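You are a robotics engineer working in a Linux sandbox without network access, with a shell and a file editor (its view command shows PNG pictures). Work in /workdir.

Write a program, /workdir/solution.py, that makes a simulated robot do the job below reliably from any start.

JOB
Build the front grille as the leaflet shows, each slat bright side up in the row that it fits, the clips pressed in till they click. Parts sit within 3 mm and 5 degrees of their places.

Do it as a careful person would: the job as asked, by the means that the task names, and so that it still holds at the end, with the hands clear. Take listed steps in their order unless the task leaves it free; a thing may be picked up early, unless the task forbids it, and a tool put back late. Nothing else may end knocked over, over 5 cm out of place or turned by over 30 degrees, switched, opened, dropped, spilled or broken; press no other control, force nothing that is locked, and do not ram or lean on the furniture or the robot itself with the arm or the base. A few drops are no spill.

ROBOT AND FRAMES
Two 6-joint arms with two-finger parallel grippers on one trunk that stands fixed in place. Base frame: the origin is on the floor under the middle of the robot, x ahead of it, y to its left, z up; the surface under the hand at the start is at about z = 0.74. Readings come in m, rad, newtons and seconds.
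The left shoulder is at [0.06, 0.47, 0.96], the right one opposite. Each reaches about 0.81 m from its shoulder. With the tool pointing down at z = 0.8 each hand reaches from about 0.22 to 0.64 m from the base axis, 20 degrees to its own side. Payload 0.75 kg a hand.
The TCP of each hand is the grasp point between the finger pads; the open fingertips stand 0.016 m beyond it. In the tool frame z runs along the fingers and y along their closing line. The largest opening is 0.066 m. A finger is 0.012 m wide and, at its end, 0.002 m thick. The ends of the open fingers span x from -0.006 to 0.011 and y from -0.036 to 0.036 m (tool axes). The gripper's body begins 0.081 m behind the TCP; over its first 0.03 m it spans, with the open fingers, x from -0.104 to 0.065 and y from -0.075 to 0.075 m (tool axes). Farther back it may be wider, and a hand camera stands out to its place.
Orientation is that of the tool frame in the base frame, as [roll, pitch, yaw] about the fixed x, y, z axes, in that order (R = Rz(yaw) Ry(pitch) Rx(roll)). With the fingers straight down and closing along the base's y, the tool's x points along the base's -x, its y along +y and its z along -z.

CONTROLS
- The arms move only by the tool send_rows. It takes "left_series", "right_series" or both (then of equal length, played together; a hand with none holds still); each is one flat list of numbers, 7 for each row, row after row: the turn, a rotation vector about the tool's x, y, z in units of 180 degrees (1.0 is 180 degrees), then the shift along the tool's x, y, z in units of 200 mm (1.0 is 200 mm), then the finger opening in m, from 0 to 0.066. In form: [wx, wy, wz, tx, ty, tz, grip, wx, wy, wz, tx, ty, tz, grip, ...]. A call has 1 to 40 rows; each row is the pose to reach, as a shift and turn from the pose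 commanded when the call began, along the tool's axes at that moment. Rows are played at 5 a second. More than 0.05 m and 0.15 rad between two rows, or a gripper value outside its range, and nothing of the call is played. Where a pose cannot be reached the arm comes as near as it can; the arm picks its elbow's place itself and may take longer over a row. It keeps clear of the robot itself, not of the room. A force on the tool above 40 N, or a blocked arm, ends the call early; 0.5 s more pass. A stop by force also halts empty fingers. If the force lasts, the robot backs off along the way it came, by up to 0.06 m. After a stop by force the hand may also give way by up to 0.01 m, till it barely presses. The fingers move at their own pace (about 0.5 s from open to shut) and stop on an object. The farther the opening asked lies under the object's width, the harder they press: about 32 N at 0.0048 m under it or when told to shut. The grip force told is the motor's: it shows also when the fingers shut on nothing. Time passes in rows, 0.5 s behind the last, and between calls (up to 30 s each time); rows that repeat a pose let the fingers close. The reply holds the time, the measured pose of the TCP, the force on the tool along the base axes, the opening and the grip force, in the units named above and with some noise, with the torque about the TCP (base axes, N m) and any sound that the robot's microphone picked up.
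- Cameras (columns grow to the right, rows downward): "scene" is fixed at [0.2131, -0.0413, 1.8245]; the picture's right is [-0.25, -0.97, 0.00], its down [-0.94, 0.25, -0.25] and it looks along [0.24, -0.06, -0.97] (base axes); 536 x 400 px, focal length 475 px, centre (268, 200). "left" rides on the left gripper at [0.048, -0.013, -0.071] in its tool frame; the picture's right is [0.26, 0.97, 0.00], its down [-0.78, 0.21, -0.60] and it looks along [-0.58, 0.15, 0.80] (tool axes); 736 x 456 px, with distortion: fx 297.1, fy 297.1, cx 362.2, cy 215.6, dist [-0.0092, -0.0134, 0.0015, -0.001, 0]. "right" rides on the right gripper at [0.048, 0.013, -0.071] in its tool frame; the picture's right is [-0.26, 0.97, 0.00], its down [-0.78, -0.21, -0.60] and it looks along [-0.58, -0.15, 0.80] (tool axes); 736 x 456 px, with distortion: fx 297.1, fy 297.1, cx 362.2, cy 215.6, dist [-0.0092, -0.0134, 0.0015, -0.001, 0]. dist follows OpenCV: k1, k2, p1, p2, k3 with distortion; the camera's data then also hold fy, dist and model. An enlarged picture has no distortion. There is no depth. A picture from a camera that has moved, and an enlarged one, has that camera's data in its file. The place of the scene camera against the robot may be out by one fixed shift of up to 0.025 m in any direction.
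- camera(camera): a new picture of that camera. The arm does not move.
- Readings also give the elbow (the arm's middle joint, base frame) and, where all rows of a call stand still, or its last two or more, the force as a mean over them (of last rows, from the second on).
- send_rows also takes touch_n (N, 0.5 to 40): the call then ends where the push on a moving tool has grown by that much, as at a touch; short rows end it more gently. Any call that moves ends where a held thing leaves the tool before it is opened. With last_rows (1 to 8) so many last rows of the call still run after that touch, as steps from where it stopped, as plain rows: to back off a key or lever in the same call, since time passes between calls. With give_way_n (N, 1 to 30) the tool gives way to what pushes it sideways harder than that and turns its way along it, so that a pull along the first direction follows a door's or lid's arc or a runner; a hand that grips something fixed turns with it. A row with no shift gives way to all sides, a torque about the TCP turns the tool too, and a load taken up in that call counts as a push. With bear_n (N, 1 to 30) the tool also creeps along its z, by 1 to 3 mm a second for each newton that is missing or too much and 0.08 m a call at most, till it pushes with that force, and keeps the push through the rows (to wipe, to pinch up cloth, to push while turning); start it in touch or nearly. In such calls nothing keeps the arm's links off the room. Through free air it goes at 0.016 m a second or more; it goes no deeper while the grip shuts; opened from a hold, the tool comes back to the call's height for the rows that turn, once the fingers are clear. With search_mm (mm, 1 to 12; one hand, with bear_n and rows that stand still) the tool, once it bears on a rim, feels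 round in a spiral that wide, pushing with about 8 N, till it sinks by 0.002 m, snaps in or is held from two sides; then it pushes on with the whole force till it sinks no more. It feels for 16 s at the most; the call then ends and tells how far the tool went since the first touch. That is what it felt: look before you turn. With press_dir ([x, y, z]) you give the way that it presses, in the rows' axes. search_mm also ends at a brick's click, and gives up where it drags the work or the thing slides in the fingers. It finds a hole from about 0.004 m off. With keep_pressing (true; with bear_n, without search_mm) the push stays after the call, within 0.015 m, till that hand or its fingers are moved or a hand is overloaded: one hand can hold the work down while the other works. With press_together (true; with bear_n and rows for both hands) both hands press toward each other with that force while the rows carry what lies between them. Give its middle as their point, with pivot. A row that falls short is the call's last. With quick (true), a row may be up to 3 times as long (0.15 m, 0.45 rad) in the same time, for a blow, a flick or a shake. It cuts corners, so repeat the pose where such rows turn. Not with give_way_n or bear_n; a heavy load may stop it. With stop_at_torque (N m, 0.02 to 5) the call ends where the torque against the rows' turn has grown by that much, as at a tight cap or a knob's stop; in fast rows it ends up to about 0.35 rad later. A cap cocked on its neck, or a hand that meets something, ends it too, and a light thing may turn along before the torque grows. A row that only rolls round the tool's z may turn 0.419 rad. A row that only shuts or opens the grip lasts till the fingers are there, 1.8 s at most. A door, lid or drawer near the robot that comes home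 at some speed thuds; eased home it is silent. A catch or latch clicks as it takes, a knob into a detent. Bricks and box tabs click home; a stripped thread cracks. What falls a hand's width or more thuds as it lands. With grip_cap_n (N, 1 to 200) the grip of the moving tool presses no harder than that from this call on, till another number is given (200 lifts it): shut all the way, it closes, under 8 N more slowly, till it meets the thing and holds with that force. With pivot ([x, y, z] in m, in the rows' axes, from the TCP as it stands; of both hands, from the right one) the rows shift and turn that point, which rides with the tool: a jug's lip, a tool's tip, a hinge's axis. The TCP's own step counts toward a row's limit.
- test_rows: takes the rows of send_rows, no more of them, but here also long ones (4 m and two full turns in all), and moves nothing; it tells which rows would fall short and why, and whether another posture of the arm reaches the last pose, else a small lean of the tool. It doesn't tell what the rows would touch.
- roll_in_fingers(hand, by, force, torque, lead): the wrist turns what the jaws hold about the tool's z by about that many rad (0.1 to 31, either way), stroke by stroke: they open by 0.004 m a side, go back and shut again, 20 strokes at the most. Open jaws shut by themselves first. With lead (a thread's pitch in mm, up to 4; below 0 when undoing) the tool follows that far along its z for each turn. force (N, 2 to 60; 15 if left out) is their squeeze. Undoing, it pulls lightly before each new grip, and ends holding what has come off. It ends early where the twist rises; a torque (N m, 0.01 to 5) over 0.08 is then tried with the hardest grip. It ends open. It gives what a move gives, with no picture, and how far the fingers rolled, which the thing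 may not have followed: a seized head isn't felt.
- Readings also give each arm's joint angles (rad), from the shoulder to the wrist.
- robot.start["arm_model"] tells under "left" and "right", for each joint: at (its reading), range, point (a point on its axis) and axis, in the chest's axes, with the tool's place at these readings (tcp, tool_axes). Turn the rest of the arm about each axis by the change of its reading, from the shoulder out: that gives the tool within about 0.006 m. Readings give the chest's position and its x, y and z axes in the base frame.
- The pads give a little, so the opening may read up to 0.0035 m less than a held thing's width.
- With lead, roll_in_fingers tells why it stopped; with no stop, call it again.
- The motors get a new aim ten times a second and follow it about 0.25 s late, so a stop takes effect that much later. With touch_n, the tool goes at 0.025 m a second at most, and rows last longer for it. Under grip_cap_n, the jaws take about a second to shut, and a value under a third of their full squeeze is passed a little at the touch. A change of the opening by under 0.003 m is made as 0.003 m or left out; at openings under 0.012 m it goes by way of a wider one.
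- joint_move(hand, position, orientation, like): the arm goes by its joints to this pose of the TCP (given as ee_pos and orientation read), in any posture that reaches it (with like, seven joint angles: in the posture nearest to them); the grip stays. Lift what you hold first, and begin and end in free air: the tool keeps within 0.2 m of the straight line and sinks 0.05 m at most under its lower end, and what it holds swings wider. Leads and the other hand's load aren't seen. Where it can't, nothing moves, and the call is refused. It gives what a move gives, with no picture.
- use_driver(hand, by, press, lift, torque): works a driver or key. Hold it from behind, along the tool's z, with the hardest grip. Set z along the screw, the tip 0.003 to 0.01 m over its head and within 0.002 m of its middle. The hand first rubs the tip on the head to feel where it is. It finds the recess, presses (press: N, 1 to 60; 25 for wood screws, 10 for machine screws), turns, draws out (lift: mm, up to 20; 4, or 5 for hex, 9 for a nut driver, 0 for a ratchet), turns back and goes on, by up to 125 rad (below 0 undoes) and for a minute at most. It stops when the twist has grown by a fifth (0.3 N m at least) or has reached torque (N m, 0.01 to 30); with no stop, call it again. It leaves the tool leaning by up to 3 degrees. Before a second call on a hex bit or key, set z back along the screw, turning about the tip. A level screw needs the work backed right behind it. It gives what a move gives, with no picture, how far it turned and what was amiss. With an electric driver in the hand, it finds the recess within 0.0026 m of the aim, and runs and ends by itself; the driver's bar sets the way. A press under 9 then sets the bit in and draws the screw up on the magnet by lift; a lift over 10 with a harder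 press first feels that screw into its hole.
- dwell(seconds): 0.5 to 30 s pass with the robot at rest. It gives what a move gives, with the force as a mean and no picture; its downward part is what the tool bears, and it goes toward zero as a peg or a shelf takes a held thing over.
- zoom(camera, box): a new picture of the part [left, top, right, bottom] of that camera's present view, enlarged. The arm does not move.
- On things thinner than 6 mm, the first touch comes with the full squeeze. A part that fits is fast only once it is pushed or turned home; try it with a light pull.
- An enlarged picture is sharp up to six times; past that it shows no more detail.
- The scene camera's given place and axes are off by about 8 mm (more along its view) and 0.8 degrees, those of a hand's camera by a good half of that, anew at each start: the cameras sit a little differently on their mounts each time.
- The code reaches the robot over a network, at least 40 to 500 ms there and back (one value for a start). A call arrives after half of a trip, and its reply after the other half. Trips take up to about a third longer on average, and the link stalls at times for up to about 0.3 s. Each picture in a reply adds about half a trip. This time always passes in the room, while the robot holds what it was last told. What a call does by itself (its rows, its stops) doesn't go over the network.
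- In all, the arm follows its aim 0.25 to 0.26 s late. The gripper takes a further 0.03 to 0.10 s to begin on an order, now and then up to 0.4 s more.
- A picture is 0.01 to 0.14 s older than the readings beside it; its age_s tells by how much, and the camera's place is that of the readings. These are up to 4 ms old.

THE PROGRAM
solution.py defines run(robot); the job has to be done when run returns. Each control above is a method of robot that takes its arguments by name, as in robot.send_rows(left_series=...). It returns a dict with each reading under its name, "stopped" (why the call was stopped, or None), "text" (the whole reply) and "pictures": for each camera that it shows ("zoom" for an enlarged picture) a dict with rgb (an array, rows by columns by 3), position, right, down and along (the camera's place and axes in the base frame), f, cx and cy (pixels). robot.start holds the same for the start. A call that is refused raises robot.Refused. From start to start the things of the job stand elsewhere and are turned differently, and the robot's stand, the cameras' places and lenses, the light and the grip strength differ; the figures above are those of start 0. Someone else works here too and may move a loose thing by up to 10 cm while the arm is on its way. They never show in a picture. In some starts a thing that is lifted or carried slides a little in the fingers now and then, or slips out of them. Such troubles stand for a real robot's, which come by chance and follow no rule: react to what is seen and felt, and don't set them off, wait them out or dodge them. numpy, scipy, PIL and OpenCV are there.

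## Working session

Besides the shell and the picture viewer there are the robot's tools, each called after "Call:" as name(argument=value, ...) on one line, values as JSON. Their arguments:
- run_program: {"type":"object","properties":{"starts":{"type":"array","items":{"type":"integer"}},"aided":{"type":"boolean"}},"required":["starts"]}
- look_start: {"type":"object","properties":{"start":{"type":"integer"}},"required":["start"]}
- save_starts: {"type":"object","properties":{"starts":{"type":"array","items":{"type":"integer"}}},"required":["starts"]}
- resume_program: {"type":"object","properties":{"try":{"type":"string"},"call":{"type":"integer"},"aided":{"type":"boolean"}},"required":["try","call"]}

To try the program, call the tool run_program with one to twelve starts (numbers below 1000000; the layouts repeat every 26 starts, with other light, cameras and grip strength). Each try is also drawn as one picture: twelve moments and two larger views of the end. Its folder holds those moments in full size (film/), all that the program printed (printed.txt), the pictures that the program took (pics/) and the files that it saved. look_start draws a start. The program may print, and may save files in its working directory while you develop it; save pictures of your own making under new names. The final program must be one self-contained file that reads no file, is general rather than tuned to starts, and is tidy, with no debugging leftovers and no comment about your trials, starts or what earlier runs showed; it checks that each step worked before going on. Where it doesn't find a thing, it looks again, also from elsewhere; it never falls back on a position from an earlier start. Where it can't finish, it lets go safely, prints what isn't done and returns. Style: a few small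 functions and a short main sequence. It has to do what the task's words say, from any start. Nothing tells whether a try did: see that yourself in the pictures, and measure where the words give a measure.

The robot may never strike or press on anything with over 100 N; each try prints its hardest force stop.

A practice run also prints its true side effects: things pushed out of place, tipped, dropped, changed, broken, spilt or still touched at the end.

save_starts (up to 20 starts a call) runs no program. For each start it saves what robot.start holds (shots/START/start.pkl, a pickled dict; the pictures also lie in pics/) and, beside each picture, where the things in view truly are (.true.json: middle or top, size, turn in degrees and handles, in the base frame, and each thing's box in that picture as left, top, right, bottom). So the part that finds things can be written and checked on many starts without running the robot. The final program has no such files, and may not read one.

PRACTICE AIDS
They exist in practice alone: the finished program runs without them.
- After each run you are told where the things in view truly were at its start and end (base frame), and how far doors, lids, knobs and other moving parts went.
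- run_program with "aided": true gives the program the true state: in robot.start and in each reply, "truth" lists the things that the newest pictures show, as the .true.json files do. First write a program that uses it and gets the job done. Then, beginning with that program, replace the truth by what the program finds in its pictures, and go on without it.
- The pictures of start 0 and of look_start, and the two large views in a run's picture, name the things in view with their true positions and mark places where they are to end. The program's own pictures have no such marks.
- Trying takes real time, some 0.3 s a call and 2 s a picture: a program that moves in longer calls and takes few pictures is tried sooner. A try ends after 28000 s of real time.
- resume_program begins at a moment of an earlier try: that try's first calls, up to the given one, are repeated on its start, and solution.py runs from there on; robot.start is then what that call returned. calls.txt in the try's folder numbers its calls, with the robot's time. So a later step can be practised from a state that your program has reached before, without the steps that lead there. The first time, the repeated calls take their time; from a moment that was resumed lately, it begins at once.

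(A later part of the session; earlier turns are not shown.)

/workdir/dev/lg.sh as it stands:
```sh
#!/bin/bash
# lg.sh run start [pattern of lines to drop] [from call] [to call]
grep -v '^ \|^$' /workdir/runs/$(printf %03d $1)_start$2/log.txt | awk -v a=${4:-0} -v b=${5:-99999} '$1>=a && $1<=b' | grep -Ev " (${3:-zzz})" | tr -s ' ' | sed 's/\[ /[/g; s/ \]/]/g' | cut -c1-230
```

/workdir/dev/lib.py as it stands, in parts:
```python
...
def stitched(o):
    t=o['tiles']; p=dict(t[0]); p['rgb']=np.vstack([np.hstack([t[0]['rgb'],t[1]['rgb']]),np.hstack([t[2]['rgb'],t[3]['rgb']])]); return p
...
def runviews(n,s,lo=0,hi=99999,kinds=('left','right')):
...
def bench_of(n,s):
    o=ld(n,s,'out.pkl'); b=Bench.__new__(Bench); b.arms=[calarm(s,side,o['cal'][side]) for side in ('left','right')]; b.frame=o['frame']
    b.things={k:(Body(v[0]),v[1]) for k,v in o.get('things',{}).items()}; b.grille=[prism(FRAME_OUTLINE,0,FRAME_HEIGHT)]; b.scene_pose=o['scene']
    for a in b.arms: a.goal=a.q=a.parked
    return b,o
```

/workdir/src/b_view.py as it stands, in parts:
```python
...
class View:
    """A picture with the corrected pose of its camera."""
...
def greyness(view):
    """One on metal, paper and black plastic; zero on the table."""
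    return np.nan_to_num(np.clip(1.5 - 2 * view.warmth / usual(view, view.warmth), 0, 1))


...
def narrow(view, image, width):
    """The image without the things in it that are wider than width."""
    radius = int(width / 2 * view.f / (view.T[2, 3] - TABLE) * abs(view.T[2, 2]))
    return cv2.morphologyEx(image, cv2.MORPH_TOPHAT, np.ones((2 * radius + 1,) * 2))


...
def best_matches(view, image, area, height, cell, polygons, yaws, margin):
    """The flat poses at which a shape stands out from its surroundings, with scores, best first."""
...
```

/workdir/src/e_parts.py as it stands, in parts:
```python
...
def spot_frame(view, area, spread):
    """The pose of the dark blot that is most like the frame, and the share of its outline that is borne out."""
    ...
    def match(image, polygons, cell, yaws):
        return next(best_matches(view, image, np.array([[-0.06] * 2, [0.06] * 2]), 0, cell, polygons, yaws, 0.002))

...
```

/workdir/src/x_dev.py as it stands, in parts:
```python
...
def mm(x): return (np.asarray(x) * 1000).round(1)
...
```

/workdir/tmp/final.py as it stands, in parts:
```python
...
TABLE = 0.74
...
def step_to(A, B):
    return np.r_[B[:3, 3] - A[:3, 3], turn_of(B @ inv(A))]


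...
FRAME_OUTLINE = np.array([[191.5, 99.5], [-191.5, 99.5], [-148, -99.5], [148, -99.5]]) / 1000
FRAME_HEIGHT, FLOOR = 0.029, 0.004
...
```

Call:
run_program(starts=[1055,1056])

```text
start 1055: the program ran to its end; ended at 5135 s after 2159 calls; force stops 0; side effects: none; picture: runs/067_start1055/film.png
truly, at the start (base frame, m): grille frame middle [0.398, 0.036, 0.755], turned -96.0 degrees; shortest grille slat middle [0.504, 0.347, 0.76], turned -8.0 degrees; short grille slat middle [0.555, 0.499, 0.755], turned 7.0 degrees; medium grille slat middle [0.499, 0.307, 0.76], turned -8.0 degrees; long grille slat middle [0.51, 0.387, 0.76], turned -8.0 degrees; longest grille slat middle [0.515, 0.426, 0.76], turned -8.0 degrees; grille surround middle [0.492, -0.413, 0.747], turned -47.0 degrees; push clip middle [0.587, 0.217, 0.747], turned 15.0 degrees; push clip middle [0.589, 0.096, 0.766], turned -95.0 degrees; push clip middle [0.584, 0.041, 0.766], turned -95.0 degrees; push clip middle [0.558, -0.036, 0.749], turned 9.0 degrees; clip stand middle [0.587, 0.069, 0.757], turned -95.0 degrees; slat rest middle [0.51, 0.387, 0.746], turned -8.0 degrees
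truly, at the end (base frame, m): grille frame middle [0.4, 0.034, 0.755], turned -96.0 degrees; shortest grille slat middle [0.347, 0.041, 0.756], turned -96.0 degrees; short grille slat middle [0.373, 0.037, 0.756], turned -96.0 degrees; medium grille slat middle [0.4, 0.035, 0.756], turned -96.0 degrees; long grille slat middle [0.426, 0.032, 0.756], turned -96.0 degrees; longest grille slat middle [0.454, 0.029, 0.756], turned -96.0 degrees; grille surround middle [0.4, 0.033, 0.772], turned -96.0 degrees; push clip middle [0.587, 0.215, 0.747], turned -29.0 degrees; push clip middle [0.398, 0.055, 0.767], turned -114.0 degrees; push clip middle [0.471, -0.282, 0.759], turned -64.0 degrees; push clip middle [0.43, 0.03, 0.767], turned -61.0 degrees
Setback: the left arm was stopped: stopped in row 7 (left hand): the held thing left the tool; the commanded pose is now the measured one
Setback: the part does not get into its place
Setback: the right arm was stopped: stopped in row 6 (right hand): the held thing left the tool; the commanded pose is now the measured one
Setback: the surround is nowhere to be seen
Setback: the part does not get into its place
Setback: the left arm was stopped: stopped in row 6 (left hand): the held thing left the tool; the commanded pose is now the measured one
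Setback: the part does not get into its place
Setback: the surround is nowhere to be seen
Not done: clip 1
Not done: clip 2
Not done: clip 3
Not done: clip 4

start 1056: the program ran to its end; ended at 8753 s after 4227 calls; force stops 0; side effects: none; picture: runs/067_start1056/film.png
truly, at the start (base frame, m): grille frame middle [0.448, -0.169, 0.755], turned -92.0 degrees; shortest grille slat middle [0.437, 0.116, 0.76], turned -2.0 degrees; short grille slat middle [0.481, 0.297, 0.748], turned 7.0 degrees; medium grille slat middle [0.436, 0.076, 0.76], turned -2.0 degrees; long grille slat middle [0.439, 0.156, 0.76], turned -2.0 degrees; longest grille slat middle [0.44, 0.196, 0.76], turned -2.0 degrees; grille surround middle [0.498, -0.497, 0.747], turned 178.0 degrees; push clip middle [0.609, -0.032, 0.747], turned -141.0 degrees; push clip middle [0.633, -0.188, 0.752], turned -177.0 degrees; push clip middle [0.616, -0.265, 0.766], turned -103.0 degrees; push clip middle [0.604, -0.319, 0.766], turned -103.0 degrees; clip stand middle [0.623, -0.238, 0.757], turned -103.0 degrees; slat rest middle [0.439, 0.156, 0.746], turned -2.0 degrees
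truly, at the end (base frame, m): grille frame middle [0.452, -0.171, 0.755], turned -92.0 degrees; shortest grille slat middle [0.397, -0.169, 0.756], turned 88.0 degrees; short grille slat middle [0.424, -0.171, 0.756], turned 88.0 degrees; medium grille slat middle [0.452, -0.172, 0.756], turned -92.0 degrees; long grille slat middle [0.478, -0.172, 0.756], turned 88.0 degrees; longest grille slat middle [0.505, -0.173, 0.756], turned 88.0 degrees; grille surround middle [0.452, -0.172, 0.772], turned -92.0 degrees; push clip middle [0.327, -0.399, 0.747], turned -128.0 degrees; push clip middle [0.541, -0.022, 0.771], turned -169.0 degrees; push clip middle [0.363, -0.283, 0.771], turned -83.0 degrees; push clip middle [0.37, -0.054, 0.771], turned -92.0 degrees
Setback: the part does not get into its place
Setback: the part does not get into its place
Setback: the fingers did not get hold of the part
Setback: the fingers did not get hold of the part
Setback: the fingers did not get hold of the part
Setback: the left arm was stopped: stopped in row 12 (left hand): the held thing left the tool; the commanded pose is now the measured one
Setback: the fingers did not get hold of the part
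Setback: the part does not get into its place
Setback: the part does not get into its place
Setback: the part does not get into its place
Setback: the part does not get into its place
Setback: the part does not get into its place
Setback: the part does not get into its place
Not done: clip 4
```

```bash
cd /workdir; dev/lg.sh 67 1055 'settle|miss|grip|around|take|shine|slat|plan|closed' 0 100 | cut -c1-200; dev/lg.sh 67 1055 'settle|miss|grip|around|take|shine|stand|closed' 340 800 | cut -c1-200
```

```text
6 find frame 1.0 [401.7 37.9 752.8]
6 things 1.0 [-0. -0. 0.] [0.78 0.91 0.08]
78 things 1.0 [0. 0. -0.] [0.78 0.91 0.08]
78 calibrated left 11 [2.1 1.3 20. 5.9 2. 3.6 3.3 2. 2.6 2.1 4.]
78 calibrated right 11 [1.5 1.8 1.2 1.5 1.4 5.6 2.1 2.7 1.4 1.3 1.8]
83 fingers 0.97 [-0.1 -0.1 0.7 -0.1 -0.4 4.9]
88 fingers 0.92 [-0. 0.1 0.7 -0.4 0.5 0.2]
94 things 1.0 [0. -0. -0.] [0.78 0.91 0.08]
346 plan 0.1 l [-0.1 0. -4.3] 0 c0.0 None; l [-0.1 0. -4.3] 0 c0.1 0.019;
362 low 0.4 2.2,1.4,17.4 -3.0,2.4,16.9 -3.8,-0.7,16.4 2.3,-1.9,12.3 2.0,-0.8,8.7 0.6,-0.8,9.8 0.7,-1.9,9.4 2.4,-1.3,4.2 2.2,-0.8,2.1 1.6,-0.7,1.7 1.8,-0.9,0.5 1.9,-0.9,0.4
373 frame 0.89 [-0.4 -0.1 1.5]
373 slat 278.0 0 23.5 3.6
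373 SEATED [-0.2 0.2 0.5 -0. -3.6 -1.4]
373 ===== the surround 0
378 things 1.0 [-0.6 -0.5 -0.9] [0.78 0.91 0.78]
384 surround 0.97 [0.6 2.1 -0.8 3.2 1.7 -21.4]
384 plan 1.5 r [-0.5 -85. 7.1] 11 c0.5 0.032; r [-0.5 -85. 7.1] 11 c0.9 0.029;
395 plan 0.9 r [-0.8 -85. 7.2] 12 c0.0 None; r [-0.8 -85. 7.2] 12 c0.9 0.029;
406 low -0.2 1.9,1.6,8.3 -1.9,3.4,6.2 -3.7,-0.4,4.8 1.3,-2.1,4.0 0.9,-0.3,1.8 -0.9,0.1,-0.2 -0.7,-0.1,-0.2
418 surround 0.72 [1. -0.1 -0.5 -3. -13.8 -0.5]
418 SEATED [1.2 0.6 -2. -1.6]
418 ===== clip 1 0
424 surround 0.76 [-0.1 0.1 -0.8 -6.4 -6.6 -2.1]
424 SEATED [1. -1.2 -2.3 -0.7]
429 frame moved [0.7 14.3 0. 0. 0. 1.9]
429 things 0.78 [0. 0. 0.] [0.78 0.91 0.78]
435 frame 0.47 [0.2 8.4 -0.9]
444 hardness []
453 clip 1.0 0.83 [587.3 46. 36.5] [0. 0. 1.]
453 clip 1.0 0.97 [592. 100.5 36.5] [0. 0. 1.]
453 hardness [4.1, 3.2]
453 plan 8.6 l [0. 0. 1.1] 24 c8.0 0.029; l [0. 0. 1.1] 24 c0.7 0.026;
469 held 0.76 0.66 [0.4 3.3] 0 [0.2 0.]
469 plan 0.7 l [-1.4 -0. 2.1] 23 c0.0 None; l [-1.4 -0. 2.1] 23 c0.7 0.026;
481 low 22.2 0.7,-0.3,1.4 0.2,-0.3,1.2 0.2,-1.0,1.1 0.7,-0.7,2.4 1.2,-0.1,4.3 1.2,-0.0,6.2 2.5,0.8,8.1 5.3,1.6,10.2
485 held 0.76 0.66 [-0.2 -0.2] -3 [0.2 -0.2]
485 plan 0.8 l [-1.3 -0. 1.8] 25 c0.0 None; l [-1.3 -0. 1.8] 25 c0.8 0.026;
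497 low 22.4 0.0,1.9,-0.1 -1.3,1.3,-1.2 -0.6,1.9,0.4 -0.1,2.2,2.4 0.2,2.3,4.5 1.3,2.8,6.3 2.3,3.0,8.3 4.4,3.9,10.4
501 held 0.77 0.66 [0. -0.2] -4 [0. -0.2]
501 plan 1.0 l [-1. -0. 1.5] 29 c0.0 None; l [-1. -0. 1.5] 29 c1.0 0.026;
512 low 23.6 0.0,1.9,-0.5 -0.8,2.4,0.2 -0.4,2.6,1.7 0.6,3.0,3.9 2.9,4.6,5.7 1.4,3.4,7.8 2.6,3.4,9.6
516 held 0.76 0.67 [0.4 0.8] 0 [0.2 -0.2]
516 plan 1.1 l [-1.1 -0. 2.4] 29 c0.0 None; l [-1.1 -0. 2.4] 29 c1.1 0.026;
526 low 25.2 -0.8,2.2,-0.6 0.3,3.0,1.2 0.2,3.0,3.2 2.2,3.3,5.1 3.1,3.1,7.2 1.4,3.2,9.2
530 held 0.75 0.72 [1.2 1.8] 0 [0.4 0.]
530 plan 1.1 l [-0.9 -0. 4.6] 29 c0.0 None; l [-0.9 -0. 4.6] 29 c1.1 0.026;
542 low 22.3 -0.3,2.0,-0.4 -1.0,1.9,-0.8 -1.0,1.7,0.9 -0.2,2.0,3.1 2.1,3.3,4.8 1.9,2.8,6.9 2.6,2.5,8.7 5.7,4.3,10.3
546 held 0.76 0.71 [-0. -0.] -8 [0.2 -0.2]
546 plan 1.8 l [-0.9 -0. 4.5] 37 c0.0 None; l [-0.9 -0. 4.5] 37 c1.8 0.026;
556 low 25.3 0.4,2.0,1.1 0.4,1.4,1.4 1.0,1.3,3.3 2.8,1.7,5.6 4.6,2.3,7.2 3.7,2.2,9.3
560 held 0.78 0.8 [3. 3.4] -2 [0.4 0.2]
560 plan 1.9 l [-0.7 -0. 9.] 39 c0.0 None; l [-0.7 -0. 9.] 39 c1.9 0.026;
561 STOP send_rows stopped in row 7 (left hand): the held thing left the tool; the commanded pose is now the measured one
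561 TROUBLE the left arm was stopped: stopped in row 7 (left hand): the held thing left the tool; the commanded pose is now the measured one 
570 surround 0.76 [-0.8 -14.2 -0.8 -3.2 -6.6 -0.5]
570 SEATED [0.3 -0.6 -1.8 -1.1]
574 head [1.05]
578 head [0.9]
582 head [0.93]
586 head [0.86]
586 ===== clip 1 1
592 surround 0.72 [0.1 -0.3 -1.1 -6.5 -8.3 -1.1]
592 SEATED [0.8 -1.3 -2.7 -1.1]
597 frame moved [0.7 14.3 0. 0. 0. 1.6]
597 things 0.76 [0. 0. 0.] [0.81 0.91 0.78]
603 frame 0.47 [0.5 9.3 0.5]
612 clip 1.0 0.91 [587.2 46.5 36.5] [0. 0. 1.]
612 hardness [4.1]
612 plan 12.6 l [0. 0. 1.7] 33 c11.2 0.029; l [0. 0. 1.7] 33 c1.3 0.026;
638 held 0.74 0.72 [0.3 3.8] 1 [0. -0.4]
638 plan 1.3 l [0.3 -0. 5.3] 32 c0.0 None; l [0.3 -0. 5.3] 32 c1.3 0.026;
650 low 21.8 -0.5,0.7,-0.5 -0.5,1.3,0.9 -0.8,1.1,0.9 -0.2,1.4,2.3 0.0,1.4,4.2 1.4,1.8,6.0 2.6,1.6,8.2 5.3,3.3,9.8
654 held 0.75 0.71 [0. -0.4] -6 [0. -0.2]
654 plan 1.9 l [0.5 -0. 5.] 38 c0.0 None; l [0.5 -0. 5.] 38 c1.9 0.026;
665 low 23.0 0.9,0.8,0.1 0.9,0.7,1.4 -0.5,0.6,1.2 -0.2,0.4,3.2 3.0,2.5,5.2 2.2,2.9,7.1 2.3,2.8,9.0
669 held 0.74 0.7 [0. -0.2] 0 [0.2 0.4]
669 plan 2.0 l [0.6 -0. 4.9] 39 c0.0 None; l [0.6 -0. 4.9] 39 c2.0 0.026;
680 low 23.1 0.8,1.4,-0.5 1.0,0.7,0.2 0.9,-0.1,1.1 1.4,-0.0,3.1 4.1,2.0,5.0 4.1,2.5,7.1 3.9,2.2,9.1
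684 held 0.73 0.7 [0.2 0.] 0 [0. 0.4]
684 plan 1.9 l [0.8 -0. 5.] 38 c0.0 None; l [0.8 -0. 5.] 38 c1.9 0.026;
694 low 25.1 -0.7,0.2,-0.6 -0.1,0.4,1.4 0.9,0.8,3.4 2.5,1.4,5.3 4.9,2.1,7.0 4.6,2.0,9.1
698 held 0.76 0.75 [1.4 1.6] -6 [0. 0.4]
698 plan 2.3 l [0.7 -0. 7.2] 44 c0.0 None; l [0.7 -0. 7.2] 44 c2.3 0.026;
710 low 22.1 -0.7,2.4,1.2 -1.8,2.9,0.3 -1.8,2.0,0.4 -1.7,1.9,2.4 -1.2,2.4,4.3 -1.0,2.6,6.5 -0.8,2.1,8.3 1.9,3.9,10.1
714 held 0.75 0.75 [0. 0.] -2 [0.2 -0.2]
714 plan 2.4 l [0.6 -0. 7.2] 45 c0.0 None; l [0.6 -0. 7.2] 45 c2.4 0.026;
726 low 22.2 0.3,1.0,-0.9 -1.5,1.8,-1.1 -0.2,1.1,0.4 -0.2,1.1,2.3 -0.2,1.1,4.4 1.1,1.2,6.3 1.2,1.2,8.2 3.3,2.9,10.2
730 held 0.76 0.74 [-0. -0.2] -3 [0.2 -0.2]
730 plan 2.8 l [0.7 -0. 7.1] 48 c0.0 None; l [0.7 -0. 7.1] 48 c2.8 0.026;
741 low 23.2 0.5,1.6,-0.2 -1.2,2.7,-0.5 -1.0,2.4,1.1 -0.7,2.6,3.1 0.6,3.4,5.1 -1.2,3.2,7.3 -1.0,2.6,9.2
745 held 0.76 0.74 [0. -0.2] 0 [0. 0.2]
745 plan 2.8 l [0.8 -0. 7.] 48 c0.0 None; l [0.8 -0. 7.] 48 c2.8 0.026;
756 low 24.4 1.3,0.7,-0.5 0.0,0.9,0.6 1.0,0.0,2.3 1.5,0.3,4.1 3.1,1.6,6.3 0.6,1.4,8.6 0.5,1.6,10.4
760 held 0.76 0.76 [1. 0.6] 0 [0.2 0.]
760 plan 2.8 l [1. -0. 8.1] 48 c0.0 None; l [1. -0. 8.1] 48 c2.8 0.026;
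771 low 23.3 0.8,-1.4,0.4 -0.5,-0.6,-0.6 -0.1,-0.2,1.3 0.6,0.7,3.2 2.3,2.2,5.2 0.2,2.1,7.5 0.9,2.1,9.3
775 held 0.76 0.76 [-0.2 -0.2] 0 [-0.2 0.2]
775 plan 2.8 l [1. -0. 7.8] 48 c0.0 None; l [1. -0. 7.8] 48 c2.8 0.026;
786 low 23.7 1.1,0.1,1.5 1.2,-0.2,1.9 1.4,-0.2,1.9 2.0,-0.2,3.6 3.3,1.2,5.5 0.7,1.4,7.9 1.8,0.5,9.7
790 held 0.76 0.76 [0. 0.2] 0 [0. 0.]
790 plan 2.8 l [0.9 -0. 8.] 48 c0.0 None; l [0.9 -0. 8.] 48 c2.8 0.026;
```

```bash
cd /workdir; grep -h "surround \|SEATED" runs/067_start1055/log.txt | tr -s ' ' | cut -c1-90 | tail -60 | paste - - | head -40; echo;  dev/lg.sh 67 1056 'settle|miss|grip|around|take|shine|slat|plan|closed' 0 100 | cut -c1-200;  python3 dev/sm.py 67 1056 | cut -c1-2500
```

```text
159 SEATED [-0.4 -0.4 -1.5 0. -3. 2.4]	208 SEATED [-0. -0.8 0. -0. -0. 5.1]
269 SEATED [ 0.2 -0.8 1. 0. 0. 2.7]	318 SEATED [ 0.2 0.2 0.5 0. -3.4 1.4]
373 SEATED [-0.2 0.2 0.5 -0. -3.6 -1.4]	373 ===== the surround 0
384 surround 0.97 [ 0.6 2.1 -0.8 3.2 1.7 -21.4]	418 surround 0.72 [ 1. -0.1 -0.5 -3. -13.8 -0.5]
418 SEATED [ 1.2 0.6 -2. -1.6]	424 surround 0.76 [-0.1 0.1 -0.8 -6.4 -6.6 -2.1]
424 SEATED [ 1. -1.2 -2.3 -0.7]	570 surround 0.76 [ -0.8 -14.2 -0.8 -3.2 -6.6 -0.5]
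570 SEATED [ 0.3 -0.6 -1.8 -1.1]	592 surround 0.72 [ 0.1 -0.3 -1.1 -6.5 -8.3 -1.1]
592 SEATED [ 0.8 -1.3 -2.7 -1.1]	859 surround 0.77 [ -0.9 -14.4 -0.4 0.3 -8.6 -0.5]
859 SEATED [ 0.1 0.6 -1.1 -1.4]	881 surround 0.76 [ 0.3 0.3 -0.6 -3.3 -9.5 0.2]
881 SEATED [ 0.7 -0.1 -1.9 -1.2]	1128 surround 0.49 [ 2.5 14.2 0.9 -6.5 -28. -4.3]
1150 surround 0.51 [ 2.3 12.9 -0. -7.1 -19.2 -2.5]	1204 TROUBLE the surround is nowhere to be seen 
1212 surround 0.76 [ -1.3 -14.3 -0.8 -0.9 -8.2 -0.1]	1212 SEATED [ 0. -0. -1.6 -1.6]
1234 surround 0.76 [ 0.4 -0. -0.4 -1.5 -10.2 1.1]	1234 SEATED [ 0.7 0.5 -1.5 -1.3]
1503 surround 0.77 [ -0.6 -14.1 -0.5 0.6 -11.1 0.3]	1503 SEATED [ 0.3 0.9 -1.3 -1.7]
1525 surround 0.74 [ 0.1 0.4 -0.6 -4.5 -8.8 0.5]	1525 SEATED [ 0.9 -0.4 -2. -1. ]
1749 surround 0.76 [ -1.5 -14.3 -0.7 -1.6 -4.8 -3.1]	1749 SEATED [-0. -0.4 -1.3 -1. ]
1771 surround 0.74 [ 0.6 0. -0.8 -6.5 -6.8 1.7]	1771 SEATED [ 1. -1.2 -2.4 -0.7]
2058 surround 0.51 [ 2.8 15.9 1.2 -7.3 -31.3 -5. ]	2080 surround 0.5 [ 2.4 12.5 -0.1 -8.1 -20.9 -4.3]
2134 TROUBLE the surround is nowhere to be seen 	2142 surround 0.76 [ -0.9 -13.8 -0.6 -0.5 -7.5 0.4]
2142 SEATED [ 0.1 0.2 -1.3 -1.4]	

6 find frame 1.0 [453.8 -153.8 755.7]
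6 things 1.0 [-0. -0. 0.] [0.82 0.65 0.27]
79 things 1.0 [0. 0. -0.] [0.82 0.64 0.27]
79 calibrated left 11 [1. 1. 0.5 1.3 1. 1.3 0.8 0.9 1.5 1.4 1.1]
79 calibrated right 11 [0.9 1.1 1.6 1.2 1.3 2.3 1.4 1.9 1. 1.4 1.1]
84 fingers 1.0 [0. 0. 0.3 0.1 -0.4 10.]
89 fingers 0.97 [0.1 -0. 0.4 -1.5 -0.9 1.5]
95 things 1.0 [0. 0. -0.1] [0.82 0.64 0.27]
1056 16 | s1@89 p19/1 p18/1 p3/0 | s2@157 p19/1 p18/1 p8/0 | s3@229 p19/1 p17/1 p3/0 | s4@297 p19/1 p18/1 p7/0 | s5@359 p19/1 p17/1 p6/0 | S@431 p0/0 p0/0 | c1@475 p5/0 p0/0 click | c2@559 FRAME MOVED p6/0 p0/0 p1/0 p1/0 p1/0 p1/0 p1/0 p1/0 p1/0 p1/0 p1/0 p1/0 p1/0 p2/0 p2/0 T(the part does not get into its place) | c2'@844 FRAME MOVED p9/0 p1/0 p1/0 p1/0 p2/0 p2/0 p2/0 p2/0 p2/0 p2/0 p3/0 p16/2 p8/1 p0/0 p1/0 T(the part does not get into its place) | c2''@1153 FRAME MOVED p13/0 p1/0 p1/0 p1/0 p0/0 click | c3@1285 FRAME MOVED SHIFT(9.0 None 11.2 [ -30.) p40/1 T(the fingers did not get hold of the p) | c3'@1413 FRAME MOVED SHIFT(9.6 None 10.6 [ -30.) p42/1 T(the fingers did not get hold of the p) | c3''@1543 FRAME MOVED p34/1 T(the fingers did not get hold of the p) | c3'''@1671 FRAME MOVED SHIFT(6.8 None 8.2 [ -30. ) p34/1 p10/1 p3/0 p3/0 p3/0 p2/0 p2/0 p2/0 p2/0 p2/0 p2/0 p2/0 STOP(the held thing left the tool; th) T(the left arm was stopped: stopped in) | c3''''@1922 FRAME MOVED p26/1 p8/1 p0/0 p0/0 p0/0 p1/0 p1/0 p1/0 p1/0 p1/0 p1/0 p1/0 click | c4@2203 FRAME MOVED SHIFT(-2.0 None [0.0]
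) p59/1 T(the fingers did not get hold of the p) | c4'@2311 FRAME MOVED SHIFT(-2.0 None [0.0]
) | c4''@2467 FRAME MOVED p24/2 p16/2 p8/1 p0/0 p0/0 p0/0 p0/0 p1/0 p2/0 p2/0 p2/0 p2/0 p3/0 p3/0 p3/0 T(the part does not get into its place) | c4'''@2758 FRAME MOVED p7/0 p1/0 p2/0 p2/0 p3/0 p3/0 p3/0 p3/0 p3/0 p3/0 p3/0 p4/0 p4/0 p16/2 p8/1 T(the part does not get into its place) | c4''''@3038 FRAME MOVED p4/0 p0/0 p0/0 p0/0 p0/0 p0/0 p0/0 p0/0 p0/0 p1/0 p2/0 p2/0 p2/0 p3/0 p3/0 T(the part does not get into its place) | c4'''''@3313 FRAME MOVED p10/0 p1/0 p2/0 p2/0 p2/0 p2/0 p2/0 p3/0 p3/0 p3/0 p3/0 p4/0 p4/0 p4/0 p16/2 T(the part does not get into its place) | c4''''''@3595 FRAME MOVED p13/1 p10/1 p0/0 p0/0 p0/0 p0/0 p0/0 p1/0 p1/0 p2/0 p3/0 p3/0 p3/0 p2/0 p2/0 T(the part does not get into its place) | c4'''''''@3905 FRAME MOVED p14/0 p1/0 p1/0 p1/0 p1/0 p1/0 p1/0 p1/0 p0/0 p0/0 p0/0 p0/0 p1/0 p2/0 p3/0 T(the part does not get into its place)
    Setback: the part does not get into its place
Setback: the part does not get into its place
Setback: the part does not get into its place
Setback: the part does not get into its place
Not done: clip 4
```

```bash
cd /workdir; grep -H "frame moved" runs/0[3-6]*/log.txt | grep -v 067_ | tr -s ' ' | cut -c1-120 | head -20; echo; dev/lg.sh 67 1056 'settle|grip|around|take|shine|stand|held|low|surround|SEATED|head' 1285 1745 | cut -c1-200
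```

```text
runs/037_start49/log.txt:84 frame moved [ 59.9 -59.9 0. 0. 0. -1782.4]
runs/049_start122/log.txt:178 frame moved [ -60.5 -0.8 0. 0. 0. -288.1]
runs/057_start1015/log.txt:6 frame moved [-51.1 426.2 0. 0. 0. 27.4]

1285 ===== clip 3 0
1296 frame moved [0.1 -9.3 0. 0. 0. 1.9]
1296 things 0.77 [0. 0. 0.] [0.85 0.65 0.77]
1302 frame 0.42 [0.1 5.9 -0.6]
1315 clip 0.97 0.63 [620. -11.2 8.3] [0.76 0.61 0.22]
1315 clip 0.72 0.24 [611.7 -19.6 -2.7] [0.01 -0.15 -0.99]
1315 hardness [17.1]
1324 clip 0.97 0.73 [645.7 -166.4 13.4] [0.76 0.61 0.21]
1324 hardness [17.1, 12.0]
1334 hardness [17.1, 12.0]
1343 hardness [17.1, 12.0]
1352 hardness [17.1, 12.0]
1361 clip 0.86 0.22 [497.1 18.7 8.9] [-0.05 -0.04 -1.]
1361 clip 0.83 0.21 [526.7 23.1 14.9] [0.01 -0.04 -1.]
1361 clip 0.66 0.22 [545.1 27.5 12.3] [0.01 -0.25 -0.97]
1361 clip 0.6 0.19 [513.5 28.7 19.8] [-0.14 -0.27 -0.95]
1361 hardness [17.1, 12.0]
1370 clip 0.85 0.29 [382.2 -2.4 10.1] [0.91 0.2 0.36]
1370 clip 0.84 0.23 [399.9 2.4 21.2] [0.01 -0.02 -1.]
1370 clip 0.84 0.23 [374.2 -3.1 20.1] [-0. -0.04 -1.]
1370 clip 0.72 0.21 [417.3 6. 4.5] [0.96 0.24 0.1]
1370 hardness [17.1, 12.0]
1379 clip 0.91 0.35 [388.7 -4.1 12.9] [0. -0.18 -0.98]
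1379 clip 0.9 0.23 [406.3 -0.9 14.5] [0.08 -0.05 -1.]
1379 clip 0.82 0.22 [421.2 4.3 6.1] [0.04 -0.01 -1.]
1379 clip 0.68 0.23 [440.4 7.4 11.9] [-0.09 -0.36 -0.93]
1379 clip 0.66 0.31 [477.4 13.5 14.3] [0.25 -0.11 -0.96]
1379 clip 0.66 0.31 [457.6 10. 12.6] [0.05 -0.21 -0.98]
1379 hardness [17.1, 12.0, 11.2]
1388 clip 0.88 0.27 [464.7 14.9 19.7] [0.11 0. -0.99]
1388 clip 0.87 0.26 [491.3 20.7 20.1] [0.01 -0.02 -1.]
1388 clip 0.87 0.23 [505.7 23.7 20.4] [-0.01 -0.02 -1.]
1388 clip 0.86 0.21 [528. 28.1 19.5] [0. -0.01 -1.]
1388 clip 0.72 0.19 [476.7 20.9 15.8] [-0.76 0.04 0.65]
1388 hardness [17.1, 12.0, 11.2]
1388 shifts 9.0 None 11.2 [-30. -180.] 11.3 [-30. -100.] 11.9 [0. -100.] [11.0]
1388 plan 40.1 l [0. 0. -8.5] 180 c27.9 0.019; r [-2.7 0. 2.] 41 c0.0 None; r [-2.7 0. 2.] 41 c3.1 0.026;
1397 miss [-2.3 0.3 -17.8] 17.9
1398 TROUBLE the fingers did not get hold of the part 
1413 ===== clip 3 1
1424 frame moved [0. -9.2 0. 0. 0. 2.3]
1424 things 0.77 [0. 0. 0.] [0.85 0.65 0.77]
1430 frame 0.37 [-0.4 6.2 2.4]
1441 clip 0.82 0.29 [486.5 14.1 9.] [-0.02 -0.18 -0.98]
1441 clip 0.78 0.4 [532.9 22.6 4.1] [0.09 -0.19 -0.98]
1441 clip 0.78 0.35 [520.4 20.1 5.4] [0.17 -0.14 -0.98]
1441 clip 0.78 0.3 [464.6 9.3 3.6] [-0.06 -0.21 -0.98]
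1441 clip 0.76 0.37 [554.6 31.5 3.4] [0.92 0.2 0.33]
1441 clip 0.69 0.28 [494.1 20.4 7.1] [0.88 0.22 0.43]
1441 hardness []
1454 clip 0.97 0.63 [619.8 -11.1 8.9] [0.76 0.61 0.23]
1454 clip 0.72 0.22 [608.1 -20.9 13.] [-0.06 -0.27 -0.96]
1454 hardness [16.6]
1465 clip 0.91 0.27 [482.6 13.8 10.8] [0.04 -0.15 -0.99]
1465 clip 0.9 0.24 [497.9 21.1 19.] [-0. -0.03 -1.]
1465 clip 0.9 0.23 [514.2 24.5 19.7] [-0. -0.02 -1.]
1465 clip 0.89 0.22 [534.5 28.1 17.8] [0.02 -0.04 -1.]
1465 clip 0.79 0.31 [553.8 26.8 3.3] [-0.05 -0.27 -0.96]
1465 hardness [16.6]
1475 clip 0.82 0.27 [511.3 18.6 5.2] [-0.1 -0.22 -0.97]
1475 clip 0.77 0.34 [552.5 26.5 2.7] [-0.12 -0.26 -0.96]
1475 clip 0.77 0.3 [527.7 21.7 5.] [-0.08 -0.22 -0.97]
1475 hardness [16.6]
1484 clip 0.96 0.69 [645.7 -166.4 13.7] [0.76 0.62 0.2]
1484 hardness [16.6, 11.6]
1496 clip 0.93 0.23 [526.9 23.4 14.3] [-0.12 -0.09 -0.99]
1496 clip 0.86 0.26 [550.8 28.9 12.8] [0.08 -0.22 -0.97]
1496 clip 0.79 0.2 [510.1 22.2 5.3] [0. -0.02 -1.]
1496 hardness [16.6, 11.6]
1505 hardness [16.6, 11.6]
1515 clip 0.92 0.25 [421.1 5. 4.5] [0. -0.15 -0.99]
1515 clip 0.89 0.18 [435.9 7.7 6.1] [-0.07 -0.19 -0.98]
1515 clip 0.76 0.16 [450.9 10.4 9.9] [1. -0. 0.01]
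1515 clip 0.66 0.39 [512.3 20.2 17.9] [-0.01 -0.14 -0.99]
1515 clip 0.63 0.26 [485.3 16. 14.2] [0.03 -0.13 -0.99]
1515 clip 0.63 0.25 [467.6 14.5 0.5] [0.98 0.19 -0.02]
1515 hardness [16.6, 11.6]
1515 shifts 9.6 None 10.6 [-30. -100.] 10.7 [0. -100.] 11.3 [0. -180.] [11.6]
1515 plan 41.5 r [-0. -2. 5.] 90 c31.3 0.03; l [0. 0. 1.7] 33 c0.0 None; l [0. 0. 1.7] 33 c2.2 0.026;
1525 miss [0.5 0.6 0.9] 0.9
1527 closed right 0.0 9.8 [0.2 -0.6 -0.4 3. -4.5 2.1]
1529 TROUBLE the fingers did not get hold of the part 
1543 ===== clip 3 2
1554 frame moved [-0.1 -9.5 0. 0. 0. 1.7]
1554 things 0.77 [0. 0. 0.] [0.83 0.64 0.77]
1560 frame 0.39 [-0.6 6.2 1.4]
1573 clip 0.97 0.63 [620.1 -11.3 8.5] [0.76 0.61 0.23]
1573 clip 0.69 0.19 [607.7 -21.7 11.9] [-0. -0.19 -0.98]
1573 hardness [17.6]
1585 clip 0.82 0.33 [507. 22.4 8.7] [0.87 0.19 0.44]
1585 clip 0.78 0.27 [523.4 21.2 4.2] [-0.04 -0.2 -0.98]
1585 clip 0.77 0.38 [553.1 26.7 2.2] [-0.11 -0.25 -0.96]
1585 hardness [17.6]
1595 clip 0.92 0.18 [435. 7.3 12.8] [0. -0.42 -0.91]
1595 clip 0.83 0.24 [448.9 8.3 14.2] [0.14 -0.12 -0.98]
1595 clip 0.68 0.24 [506.1 23.5 43.] [0. 0. 1.]
1595 clip 0.67 0.29 [467.4 10.8 12.1] [0.3 -0.06 -0.95]
1595 clip 0.64 0.2 [493. 18. 12.8] [-0.22 -0.32 -0.92]
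1595 hardness [17.6]
1606 clip 0.92 0.24 [527.9 23.3 14.2] [-0.1 -0.09 -0.99]
1606 clip 0.88 0.25 [551.2 28.4 11.4] [0.06 -0.22 -0.97]
1606 clip 0.74 0.21 [507.6 24.1 5.7] [0.51 -0.23 -0.83]
1606 hardness [17.6]
1618 clip 0.83 0.3 [480.9 12.9 5.2] [-0.03 -0.21 -0.98]
1618 clip 0.8 0.41 [518.1 19.8 5.6] [0. -0.19 -0.98]
1618 clip 0.8 0.25 [539.1 26.4 18.2] [-0.05 -0.18 -0.98]
1618 clip 0.79 0.25 [502.8 17. 2.9] [0.01 -0.21 -0.98]
1618 clip 0.78 0.28 [465.4 9.4 4.4] [-0.09 -0.24 -0.97]
1618 hardness [17.6]
1627 hardness [17.6]
1636 clip 0.84 0.64 [644.5 -175.8 13.7] [0.97 0.12 0.23]
1636 hardness [17.6, 8.9]
1646 clip 0.91 0.32 [481.4 17.7 2.5] [-0.98 -0.2 0.01]
1646 clip 0.89 0.26 [520.7 26.1 19.9] [-0. -0.02 -1.]
1646 clip 0.88 0.22 [493.5 20.7 20.4] [-0. -0.02 -1.]
1646 clip 0.86 0.25 [541.7 29.6 14.5] [-0.29 -0.06 -0.95]
1646 hardness [17.6, 8.9, 8.2]
1646 plan 34.1 l [-0. -2. 5.] 90 c26.1 0.022; r [0. 0. -0.5] 0 c0.0 None; r [0. 0. -0.5] 0 c0.0 0.026;
1655 miss [-10.7 0.8 -24.2] 25.1
1656 TROUBLE the fingers did not get hold of the part 
1671 ===== clip 3 3
1682 frame moved [-0.1 -9.4 0. 0. 0. 1.4]
1682 things 0.77 [0. 0. 0.] [0.84 0.65 0.76]
1688 frame 0.38 [-0.3 6.4 1.1]
1698 clip 0.85 0.25 [374.3 -6.3 18.2] [0.01 -0.05 -1.]
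1698 clip 0.82 0.3 [403.3 -0.7 11.7] [-0. -0.05 -1.]
1698 clip 0.77 0.29 [365.4 -12.7 15.1] [-0.02 -0.22 -0.98]
1698 hardness []
1708 hardness []
1718 clip 0.81 0.23 [453.5 16. 38.6] [0. 0. 1.]
1718 clip 0.8 0.26 [405.5 0.4 17.9] [0.21 0.02 -0.98]
1718 clip 0.79 0.27 [435.4 6.6 19.] [0. -0.02 -1.]
1718 clip 0.79 0.23 [419.2 2.9 17.7] [-0. -0.04 -1.]
1718 clip 0.79 0.32 [387.6 -3.3 17.9] [-0.16 -0.06 -0.99]
1718 hardness []
1729 clip 0.84 0.63 [644.4 -175.9 13.5] [0.97 0.12 0.22]
1729 hardness [8.8]
1742 clip 0.97 0.6 [620.1 -11.2 8.6] [0.76 0.61 0.22]
1742 clip 0.71 0.22 [607.8 -17.5 4.] [-0.85 -0.29 -0.43]
1742 hardness [8.8, 19.5]
1742 shifts 6.8 None 8.2 [-30. -180.] 8.6 [0. -100.] 8.6 [-30. -100.] [8.8]
1742 plan 33.6 r [0. 2.5 -9.] 90 c23.2 0.05; l [0. 0. 1.7] 33 c0.0 None; l [0. 0. 1.7] 33 c2.5 0.026;
```

```bash
cd /workdir; dev/lg.sh 67 1056 'settle|grip|around|take|shine|stand|held|low|surround|SEATED|head|miss' 2203 2560 | cut -c1-200; grep -h "^[0-9]* things" runs/06[4-5]*/log.txt | awk '{gsub(/[\[\]]/," "); d=sqrt($4*$4+$5*$5); if (d>2.5) print $3, int(d*10)/10}' | sort -k2 -n | uniq -c | tail -20
```

```text
2203 ===== clip 4 0
2214 frame moved [0.3 -9.5 0. 0. 0. 1.1]
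2214 things 0.77 [0. 0. 0.] [0.87 0.63 0.78]
2220 frame 0.52 [0.3 6.1 -0.2]
2233 clip 0.97 0.64 [620. -11.2 8.3] [0.76 0.61 0.23]
2233 clip 0.72 0.26 [611.3 -17.3 14.1] [0.03 -0.07 -1.]
2233 hardness [20.4]
2244 hardness [20.4]
2253 hardness [20.4]
2262 clip 0.81 0.38 [539.5 25.4 18.5] [-0.02 -0. -1.]
2262 clip 0.81 0.42 [524.3 22.2 18.3] [0. -0. -1.]
2262 clip 0.79 0.41 [509.6 18.9 7.7] [-0.92 -0.2 0.32]
2262 clip 0.76 0.44 [487.1 15.6 10.6] [-0.15 -0.01 -0.99]
2262 hardness [20.4, 19.7]
2271 clip 0.76 0.35 [401.2 -0.6 3.4] [0.59 -0.06 -0.81]
2271 clip 0.75 0.4 [439.8 4.8 14.4] [-0.08 -0.04 -1.]
2271 clip 0.75 0.38 [422.6 4.6 14.9] [-0.92 -0.22 0.32]
2271 clip 0.72 0.5 [464. 10.4 6.4] [0.04 -0.01 -1.]
2271 clip 0.71 0.37 [478.8 14.6 13.6] [-0. 0.06 -1.]
2271 hardness [20.4, 19.7]
2280 clip 0.82 0.55 [386.1 -3.7 11.3] [-0.98 -0.17 0.06]
2280 clip 0.81 0.52 [408.5 0.6 12.5] [-0.02 -0.03 -1.]
2280 clip 0.79 0.36 [421.6 3.3 21.7] [0. 0. 1.]
2280 clip 0.78 0.43 [435.9 5.5 6.8] [0.97 0.18 0.14]
2280 clip 0.7 0.52 [373.9 -6.3 8.8] [-0.89 -0.16 0.44]
2280 hardness [20.4, 19.7, 29.6, 21.9]
2289 hardness [20.4, 19.7, 29.6, 21.9]
2289 shifts -2.0 None [0.0]
2289 plan 59.2 l [1.5 0. -8.8] 160 c49.3 0.019; r [0. 0. 1.7] 32 c0.0 None; r [0. 0. 1.7] 32 c1.3 0.026;
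2299 TROUBLE the fingers did not get hold of the part 
2311 ===== clip 4 1
2322 frame moved [-0.1 -9.5 0. 0. 0. 1.6]
2322 things 0.76 [0. 0. 0.] [0.87 0.64 0.79]
2328 frame 0.37 [-0.4 6.2 1.1]
2338 hardness []
2347 clip 0.8 0.33 [373.4 -9. 12.3] [-0.84 -0.49 0.24]
2347 hardness []
2359 clip 0.97 0.63 [619.9 -11.2 8.4] [0.76 0.61 0.22]
2359 clip 0.72 0.22 [607.5 -17.3 4.3] [-0.87 -0.28 -0.4]
2359 hardness [18.4]
2370 hardness [18.4]
2379 clip 0.82 0.23 [535.9 26.6 11.] [-0.93 -0.17 0.31]
2379 clip 0.75 0.23 [550.9 28.7 14.4] [0.19 0.06 -0.98]
2379 clip 0.62 0.19 [521.2 27.7 19.4] [-0.72 0.05 0.69]
2379 hardness [18.4]
2388 hardness [18.4]
2398 clip 0.82 0.24 [494.4 11.9 4.5] [-0. -0.2 -0.98]
2398 clip 0.78 0.42 [523.6 17.6 6.4] [-0. -0.21 -0.98]
2398 clip 0.78 0.28 [552.5 23.7 3.9] [0.22 -0.15 -0.96]
2398 clip 0.63 0.21 [558.9 23.6 23.] [0.01 -0.01 -1.]
2398 hardness [18.4]
2408 clip 0.87 0.22 [382.7 -4. 20.6] [0. -0.03 -1.]
2408 clip 0.86 0.26 [399.9 -0.9 20.2] [-0. -0.04 -1.]
2408 clip 0.84 0.34 [369.1 -8.2 16.2] [0.01 -0.08 -1.]
2408 clip 0.82 0.38 [417.3 1.8 19.4] [0.07 -0. -1.]
2408 hardness [18.4]
2417 clip 0.92 0.18 [412.1 -0.6 9.8] [1. -0.02 0.01]
2417 clip 0.88 0.23 [430.4 1.5 14.7] [0.06 -0.07 -1.]
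2417 clip 0.8 0.17 [441.8 5.6 10.9] [0.99 -0.07 -0.07]
2417 clip 0.65 0.23 [459.2 7.3 15.8] [0.06 -0.01 -1.]
2417 clip 0.65 0.25 [493.6 14.4 13.2] [0.02 -0.15 -0.99]
2417 clip 0.64 0.23 [472.5 9.9 16.3] [0.03 -0.03 -1.]
2417 hardness [18.4]
2427 hardness [18.4]
2427 shifts -2.0 None [0.0]
2427 near right 707.4 [4.1 0. -11.2] 18.4 0.019 [-13.4 -77.4 9.1]
2452 pinched 6.5
2454 dragged 6.5 [-0.3 -0.7 -1.8]
2467 ===== clip 4 2
2478 frame moved [0.1 -9.4 0. 0. 0. 2.6]
2478 things 0.77 [0. 0. 0.] [0.87 0.64 0.78]
2484 frame 0.44 [0.2 5.1 1.6]
2494 hardness []
2504 clip 0.99 0.7 [602.5 -93.7 8.5] [0.78 0.58 0.23]
2504 clip 0.83 0.23 [590. -99.5 4.6] [-0.92 -0.24 -0.32]
2504 clip 0.69 0.31 [555.6 -111.4 41.4] [0. 0. 1.]
2504 clip 0.61 0.26 [560.8 -70.1 10.] [-0.31 0. -0.95]
2504 hardness [2.3]
2504 plan 23.5 r [3.9 0. 5.9] 103 c6.9 0.029; l [-2.9 0. -9.6] 140 c0.0 None; r [0. 0. 0.3] 11 c0.0 None; r [0. 0. 0.3] 11 c0.2 0.026;
2515 closed right 16.4 17.0 [2.6 0.2 0.4 -2.7 6.8 -1.4]
2520 plan 16.2 r [2.7 0. 9.7] 102 c0.0 None; l [2.9 0. -9.6] 140 c0.0 None; r [0. 0. 0.3] 11 c0.0 None; r [0. 0. 0.3] 11 c0.2 0.026;
2532 closed left 5.7 6.6 [-0.8 0.1 -1. -1.3 -7.2 5.7]
2538 plan 8.0 l [4.2 0. -9.3] 138 c0.0 None; r [0. 0. -0.5] 0 c0.0 None; r [0. 0. -0.5] 0 c0.0 0.026;
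2549 closed right 16.6 17.0 [0.1 1.6 -0.8 -1.5 -2.8 3.3]
2555 plan 0.0 r [-0.5 -0. -0.1] 0 c0.0 None; r [-0.5 -0. -0.1] 0 c0.0 0.026;
      1 0.32 17
      1 0.34 17.2
      1 0.3 17.8
      1 0.25 18.4
      1 0.48 18.9
      1 0.34 20.3
      1 0.33 21.1
      1 0.41 28.4
      1 0.42 28.6
```

```bash
cd /workdir; echo "surround shares:"; grep -h "^[0-9]* surround" runs/057*/log.txt runs/06[4-7]*/log.txt | awk '{printf "%.2f\n", int($3*20)/20}' | sort | uniq -c | tr '\n' ';'; echo; echo "hand frame shares:"; grep -h "^[0-9]* frame [0-9]" runs/057*/log.txt runs/06[4-5]*/log.txt | awk '{printf "%.2f\n", int($3*20)/20}' | sort | uniq -c | tr '\n' ';'; echo; grep -H "^[0-9]* surround 0\.[0-5]" runs/057*/log.txt runs/06[4-5]*/log.txt | tr -s ' ' | cut -c1-110; cat > dev/m74.py <<'E'
# scene estimates of the frame, bare and covered
from m49 import *
import re
def overviews(n,s):
    L=[l.split(None,2) for l in open(rd(n,s)+'/log.txt') if re.match(r'\d+ \S+ ',l)]
    cov=False; out=[]
    for c,k,rest in L:
        if k=='=====': cov=rest.startswith('clip') or 'stand' in rest
        if k=='things': out.append((int(c),cov))
    return out
def scene_at(n,s,c,o):
    vs,_=runviews(n,s,c-3,c,('scene',)); return View(stitched({'tiles':[v.pic for v in vs]}),o['scene'])
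if __name__=='__main__':
  for n,s in eval(sys.argv[1]):
    b,o=bench_of(n,s); ov=overviews(n,s); bare=[c for c,cov in ov if not cov][-1]; cov=[c for c,cov in ov if cov][0]
    area=b.frame[:2,3]+[[-0.33],[0.33]]; sp=[0.01,0.01,0,0,0,0.05]
    F,sh=spot_frame(scene_at(n,s,bare,o),area,sp); v=scene_at(n,s,cov,o); G,sg=spot_frame(v,area,sp)
    sc,B=next(best_matches(v,narrow(v,greyness(v),0.3),area,TABLE+FRAME_HEIGHT/2,0.004,[FRAME_OUTLINE],range(0,360,3),0.012))
    print(s,'bare %.2f'%sh,mm(step_to(b.frame,F)[[0,1,5]]),'covered %.2f'%sg,mm(step_to(F,G)[[0,1,5]]),'blot %.2f'%sc,mm(step_to(F,B)[[0,1,5]]),flush=True)
E
cd dev; (timeout 500 python3 m74.py "[(64,s) for s in (1023,1024,1025,1026,1027,1028,1029,1030,1031,1032,1043,1044)]+[(67,1055)]" > ../tmp/a.txt 2>&1 &); timeout 500 python3 m74.py "[(65,s) for s in (1033,1034,1035,1036,1037,1038,1039,1040,1041,1042,1045,1046)]+[(67,1056)]" | tr -s ' '; sleep 10; cat ../tmp/a.txt | tr -s ' '
```

```text
surround shares:
      1 0.45;      3 0.50;     11 0.65;     86 0.70;    290 0.75;     33 0.80;      2 0.90;     34 0.95;
hand frame shares:
      2 0.65;      3 0.70;     14 0.75;     25 0.80;     31 0.85;     56 0.90;     35 0.95;      6 1.00;
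1033 bare 1.00 [ 1. -3.9 5.7] covered 1.00 [ 0.8 -0.5 1.2] blot 0.81 [ 1. -2.1 4.5]
1034 bare 1.00 [ 4.8 -5.3 17.5] covered 1.00 [ 0.5 -0.5 0.7] blot 0.82 [ 1.2 -0.7 9.3]
1035 bare 1.00 [ 2.3 -9.4 14.4] covered 1.00 [ 0.5 -0.3 0. ] blot 0.78 [-0.3 -0.6 9.8]
1036 bare 1.00 [ 3.1 -8. 10.4] covered 1.00 [ 0.5 -0.2 1.3] blot 0.76 [ 2.9 -2. -10.6]
1037 bare 0.99 [ 3.1 -3.6 7.3] covered 0.99 [ 0.6 -0.1 -0.1] blot 0.79 [ -1.1 1.6 -30.2]
1038 bare 1.00 [0.1 0.4 8.2] covered 0.91 [ 0.8 -0.4 1.1] blot 0.79 [ 1.9 -2.4 -12.5]
1039 bare 0.70 [ 0.2 -0.3 2.6] covered 0.42 [-20.1 -19.8 -0. ] blot 0.52 [ 13.8 30.3 -13.1]
1040 bare 1.00 [-0.1 2. 4.9] covered 0.85 [ 0.4 -0.3 -0.3] blot 0.77 [ 2.1 -4. -21.5]
1041 bare 1.00 [ 1. -1.9 3.1] covered 1.00 [0.6 0.1 0.5] blot 0.80 [ 1. -0.1 30. ]
1042 bare 1.00 [ 1.9 -6.4 7.1] covered 1.00 [1.4 0.4 1. ] blot 0.85 [0.1 0.4 3. ]
1045 bare 1.00 [-0. 1.8 -5.5] covered 1.00 [ 0.5 0.2 -0.5] blot 0.82 [ 2. 0.2 -26.6]
1046 bare 0.99 [ 0.2 0.3 -0.3] covered 0.95 [ 0.3 -0. -0.6] blot 0.81 [ 1.8 -2.3 1.6]
1056 bare 1.00 [ 0.8 -0.5 7.4] covered 0.83 [ 0.4 -0.1 1.4] blot 0.72 [ 1.2 -29.5 18.4]
1023 bare 1.00 [ 2.5 -3.7 -2. ] covered 0.99 [ 0.5 0.1 -0.1] blot 0.78 [ 3.5 1.7 -18.6]
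1024 bare 1.00 [ 0.1 0.8 -1. ] covered 0.91 [ 1. 0.3 -1.1] blot 0.76 [ 1.9 -2.8 5.4]
1025 bare 1.00 [-0.1 -1.5 -6.1] covered 1.00 [0.5 0.2 0.7] blot 0.85 [ 2.1 3.5 -18.9]
1026 bare 1.00 [ 2.2 -3.3 2.9] covered 1.00 [ 0.7 -0.7 -0.2] blot 0.77 [ 3.8 -2.7 -0.9]
1027 bare 1.00 [ 1. -1.6 0.1] covered 0.88 [ 0.2 -0.5 -0.1] blot 0.73 [ 1. -4.4 -29. ]
1028 bare 1.00 [ 0.4 -0.4 2.5] covered 0.90 [ 0.6 -0.3 1.1] blot 0.80 [ 1.6 -1.6 14.4]
1029 bare 1.00 [-0. -0.1 3. ] covered 1.00 [0.7 0.3 0.1] blot 0.84 [2. 2.1 4.8]
1030 bare 1.00 [-3.9 -2.4 1.1] covered 0.88 [ 0.7 -0.3 0.8] blot 0.72 [ 1.9 -3.6 -12.1]
1031 bare 1.00 [2.5 1.8 2.3] covered 0.79 [ 0.2 -0.4 -1.9] blot 0.78 [ 3.5 -3.8 21.6]
1032 bare 1.00 [ 4.3 0.2 -3. ] covered 0.60 [ 0.2 -0. 1.3] blot 0.55 [ 9.7 9.8 13.4]
1043 bare 1.00 [ 2.1 -2.9 8. ] covered 0.53 [ 0.1 -0.3 1.9] blot 0.56 [ 7.9 -23.1 -14. ]
1044 bare 0.99 [ 1.4 -0.4 6.7] covered 0.94 [ 0.7 -0.4 0.7] blot 0.77 [ 0.6 -1.6 -30.3]
1055 bare 1.00 [ 1.5 -2. -0.8] covered 0.78 [ 2.3 14.9 0.1] blot 0.80 [ 4.5 40. -3.6]
```

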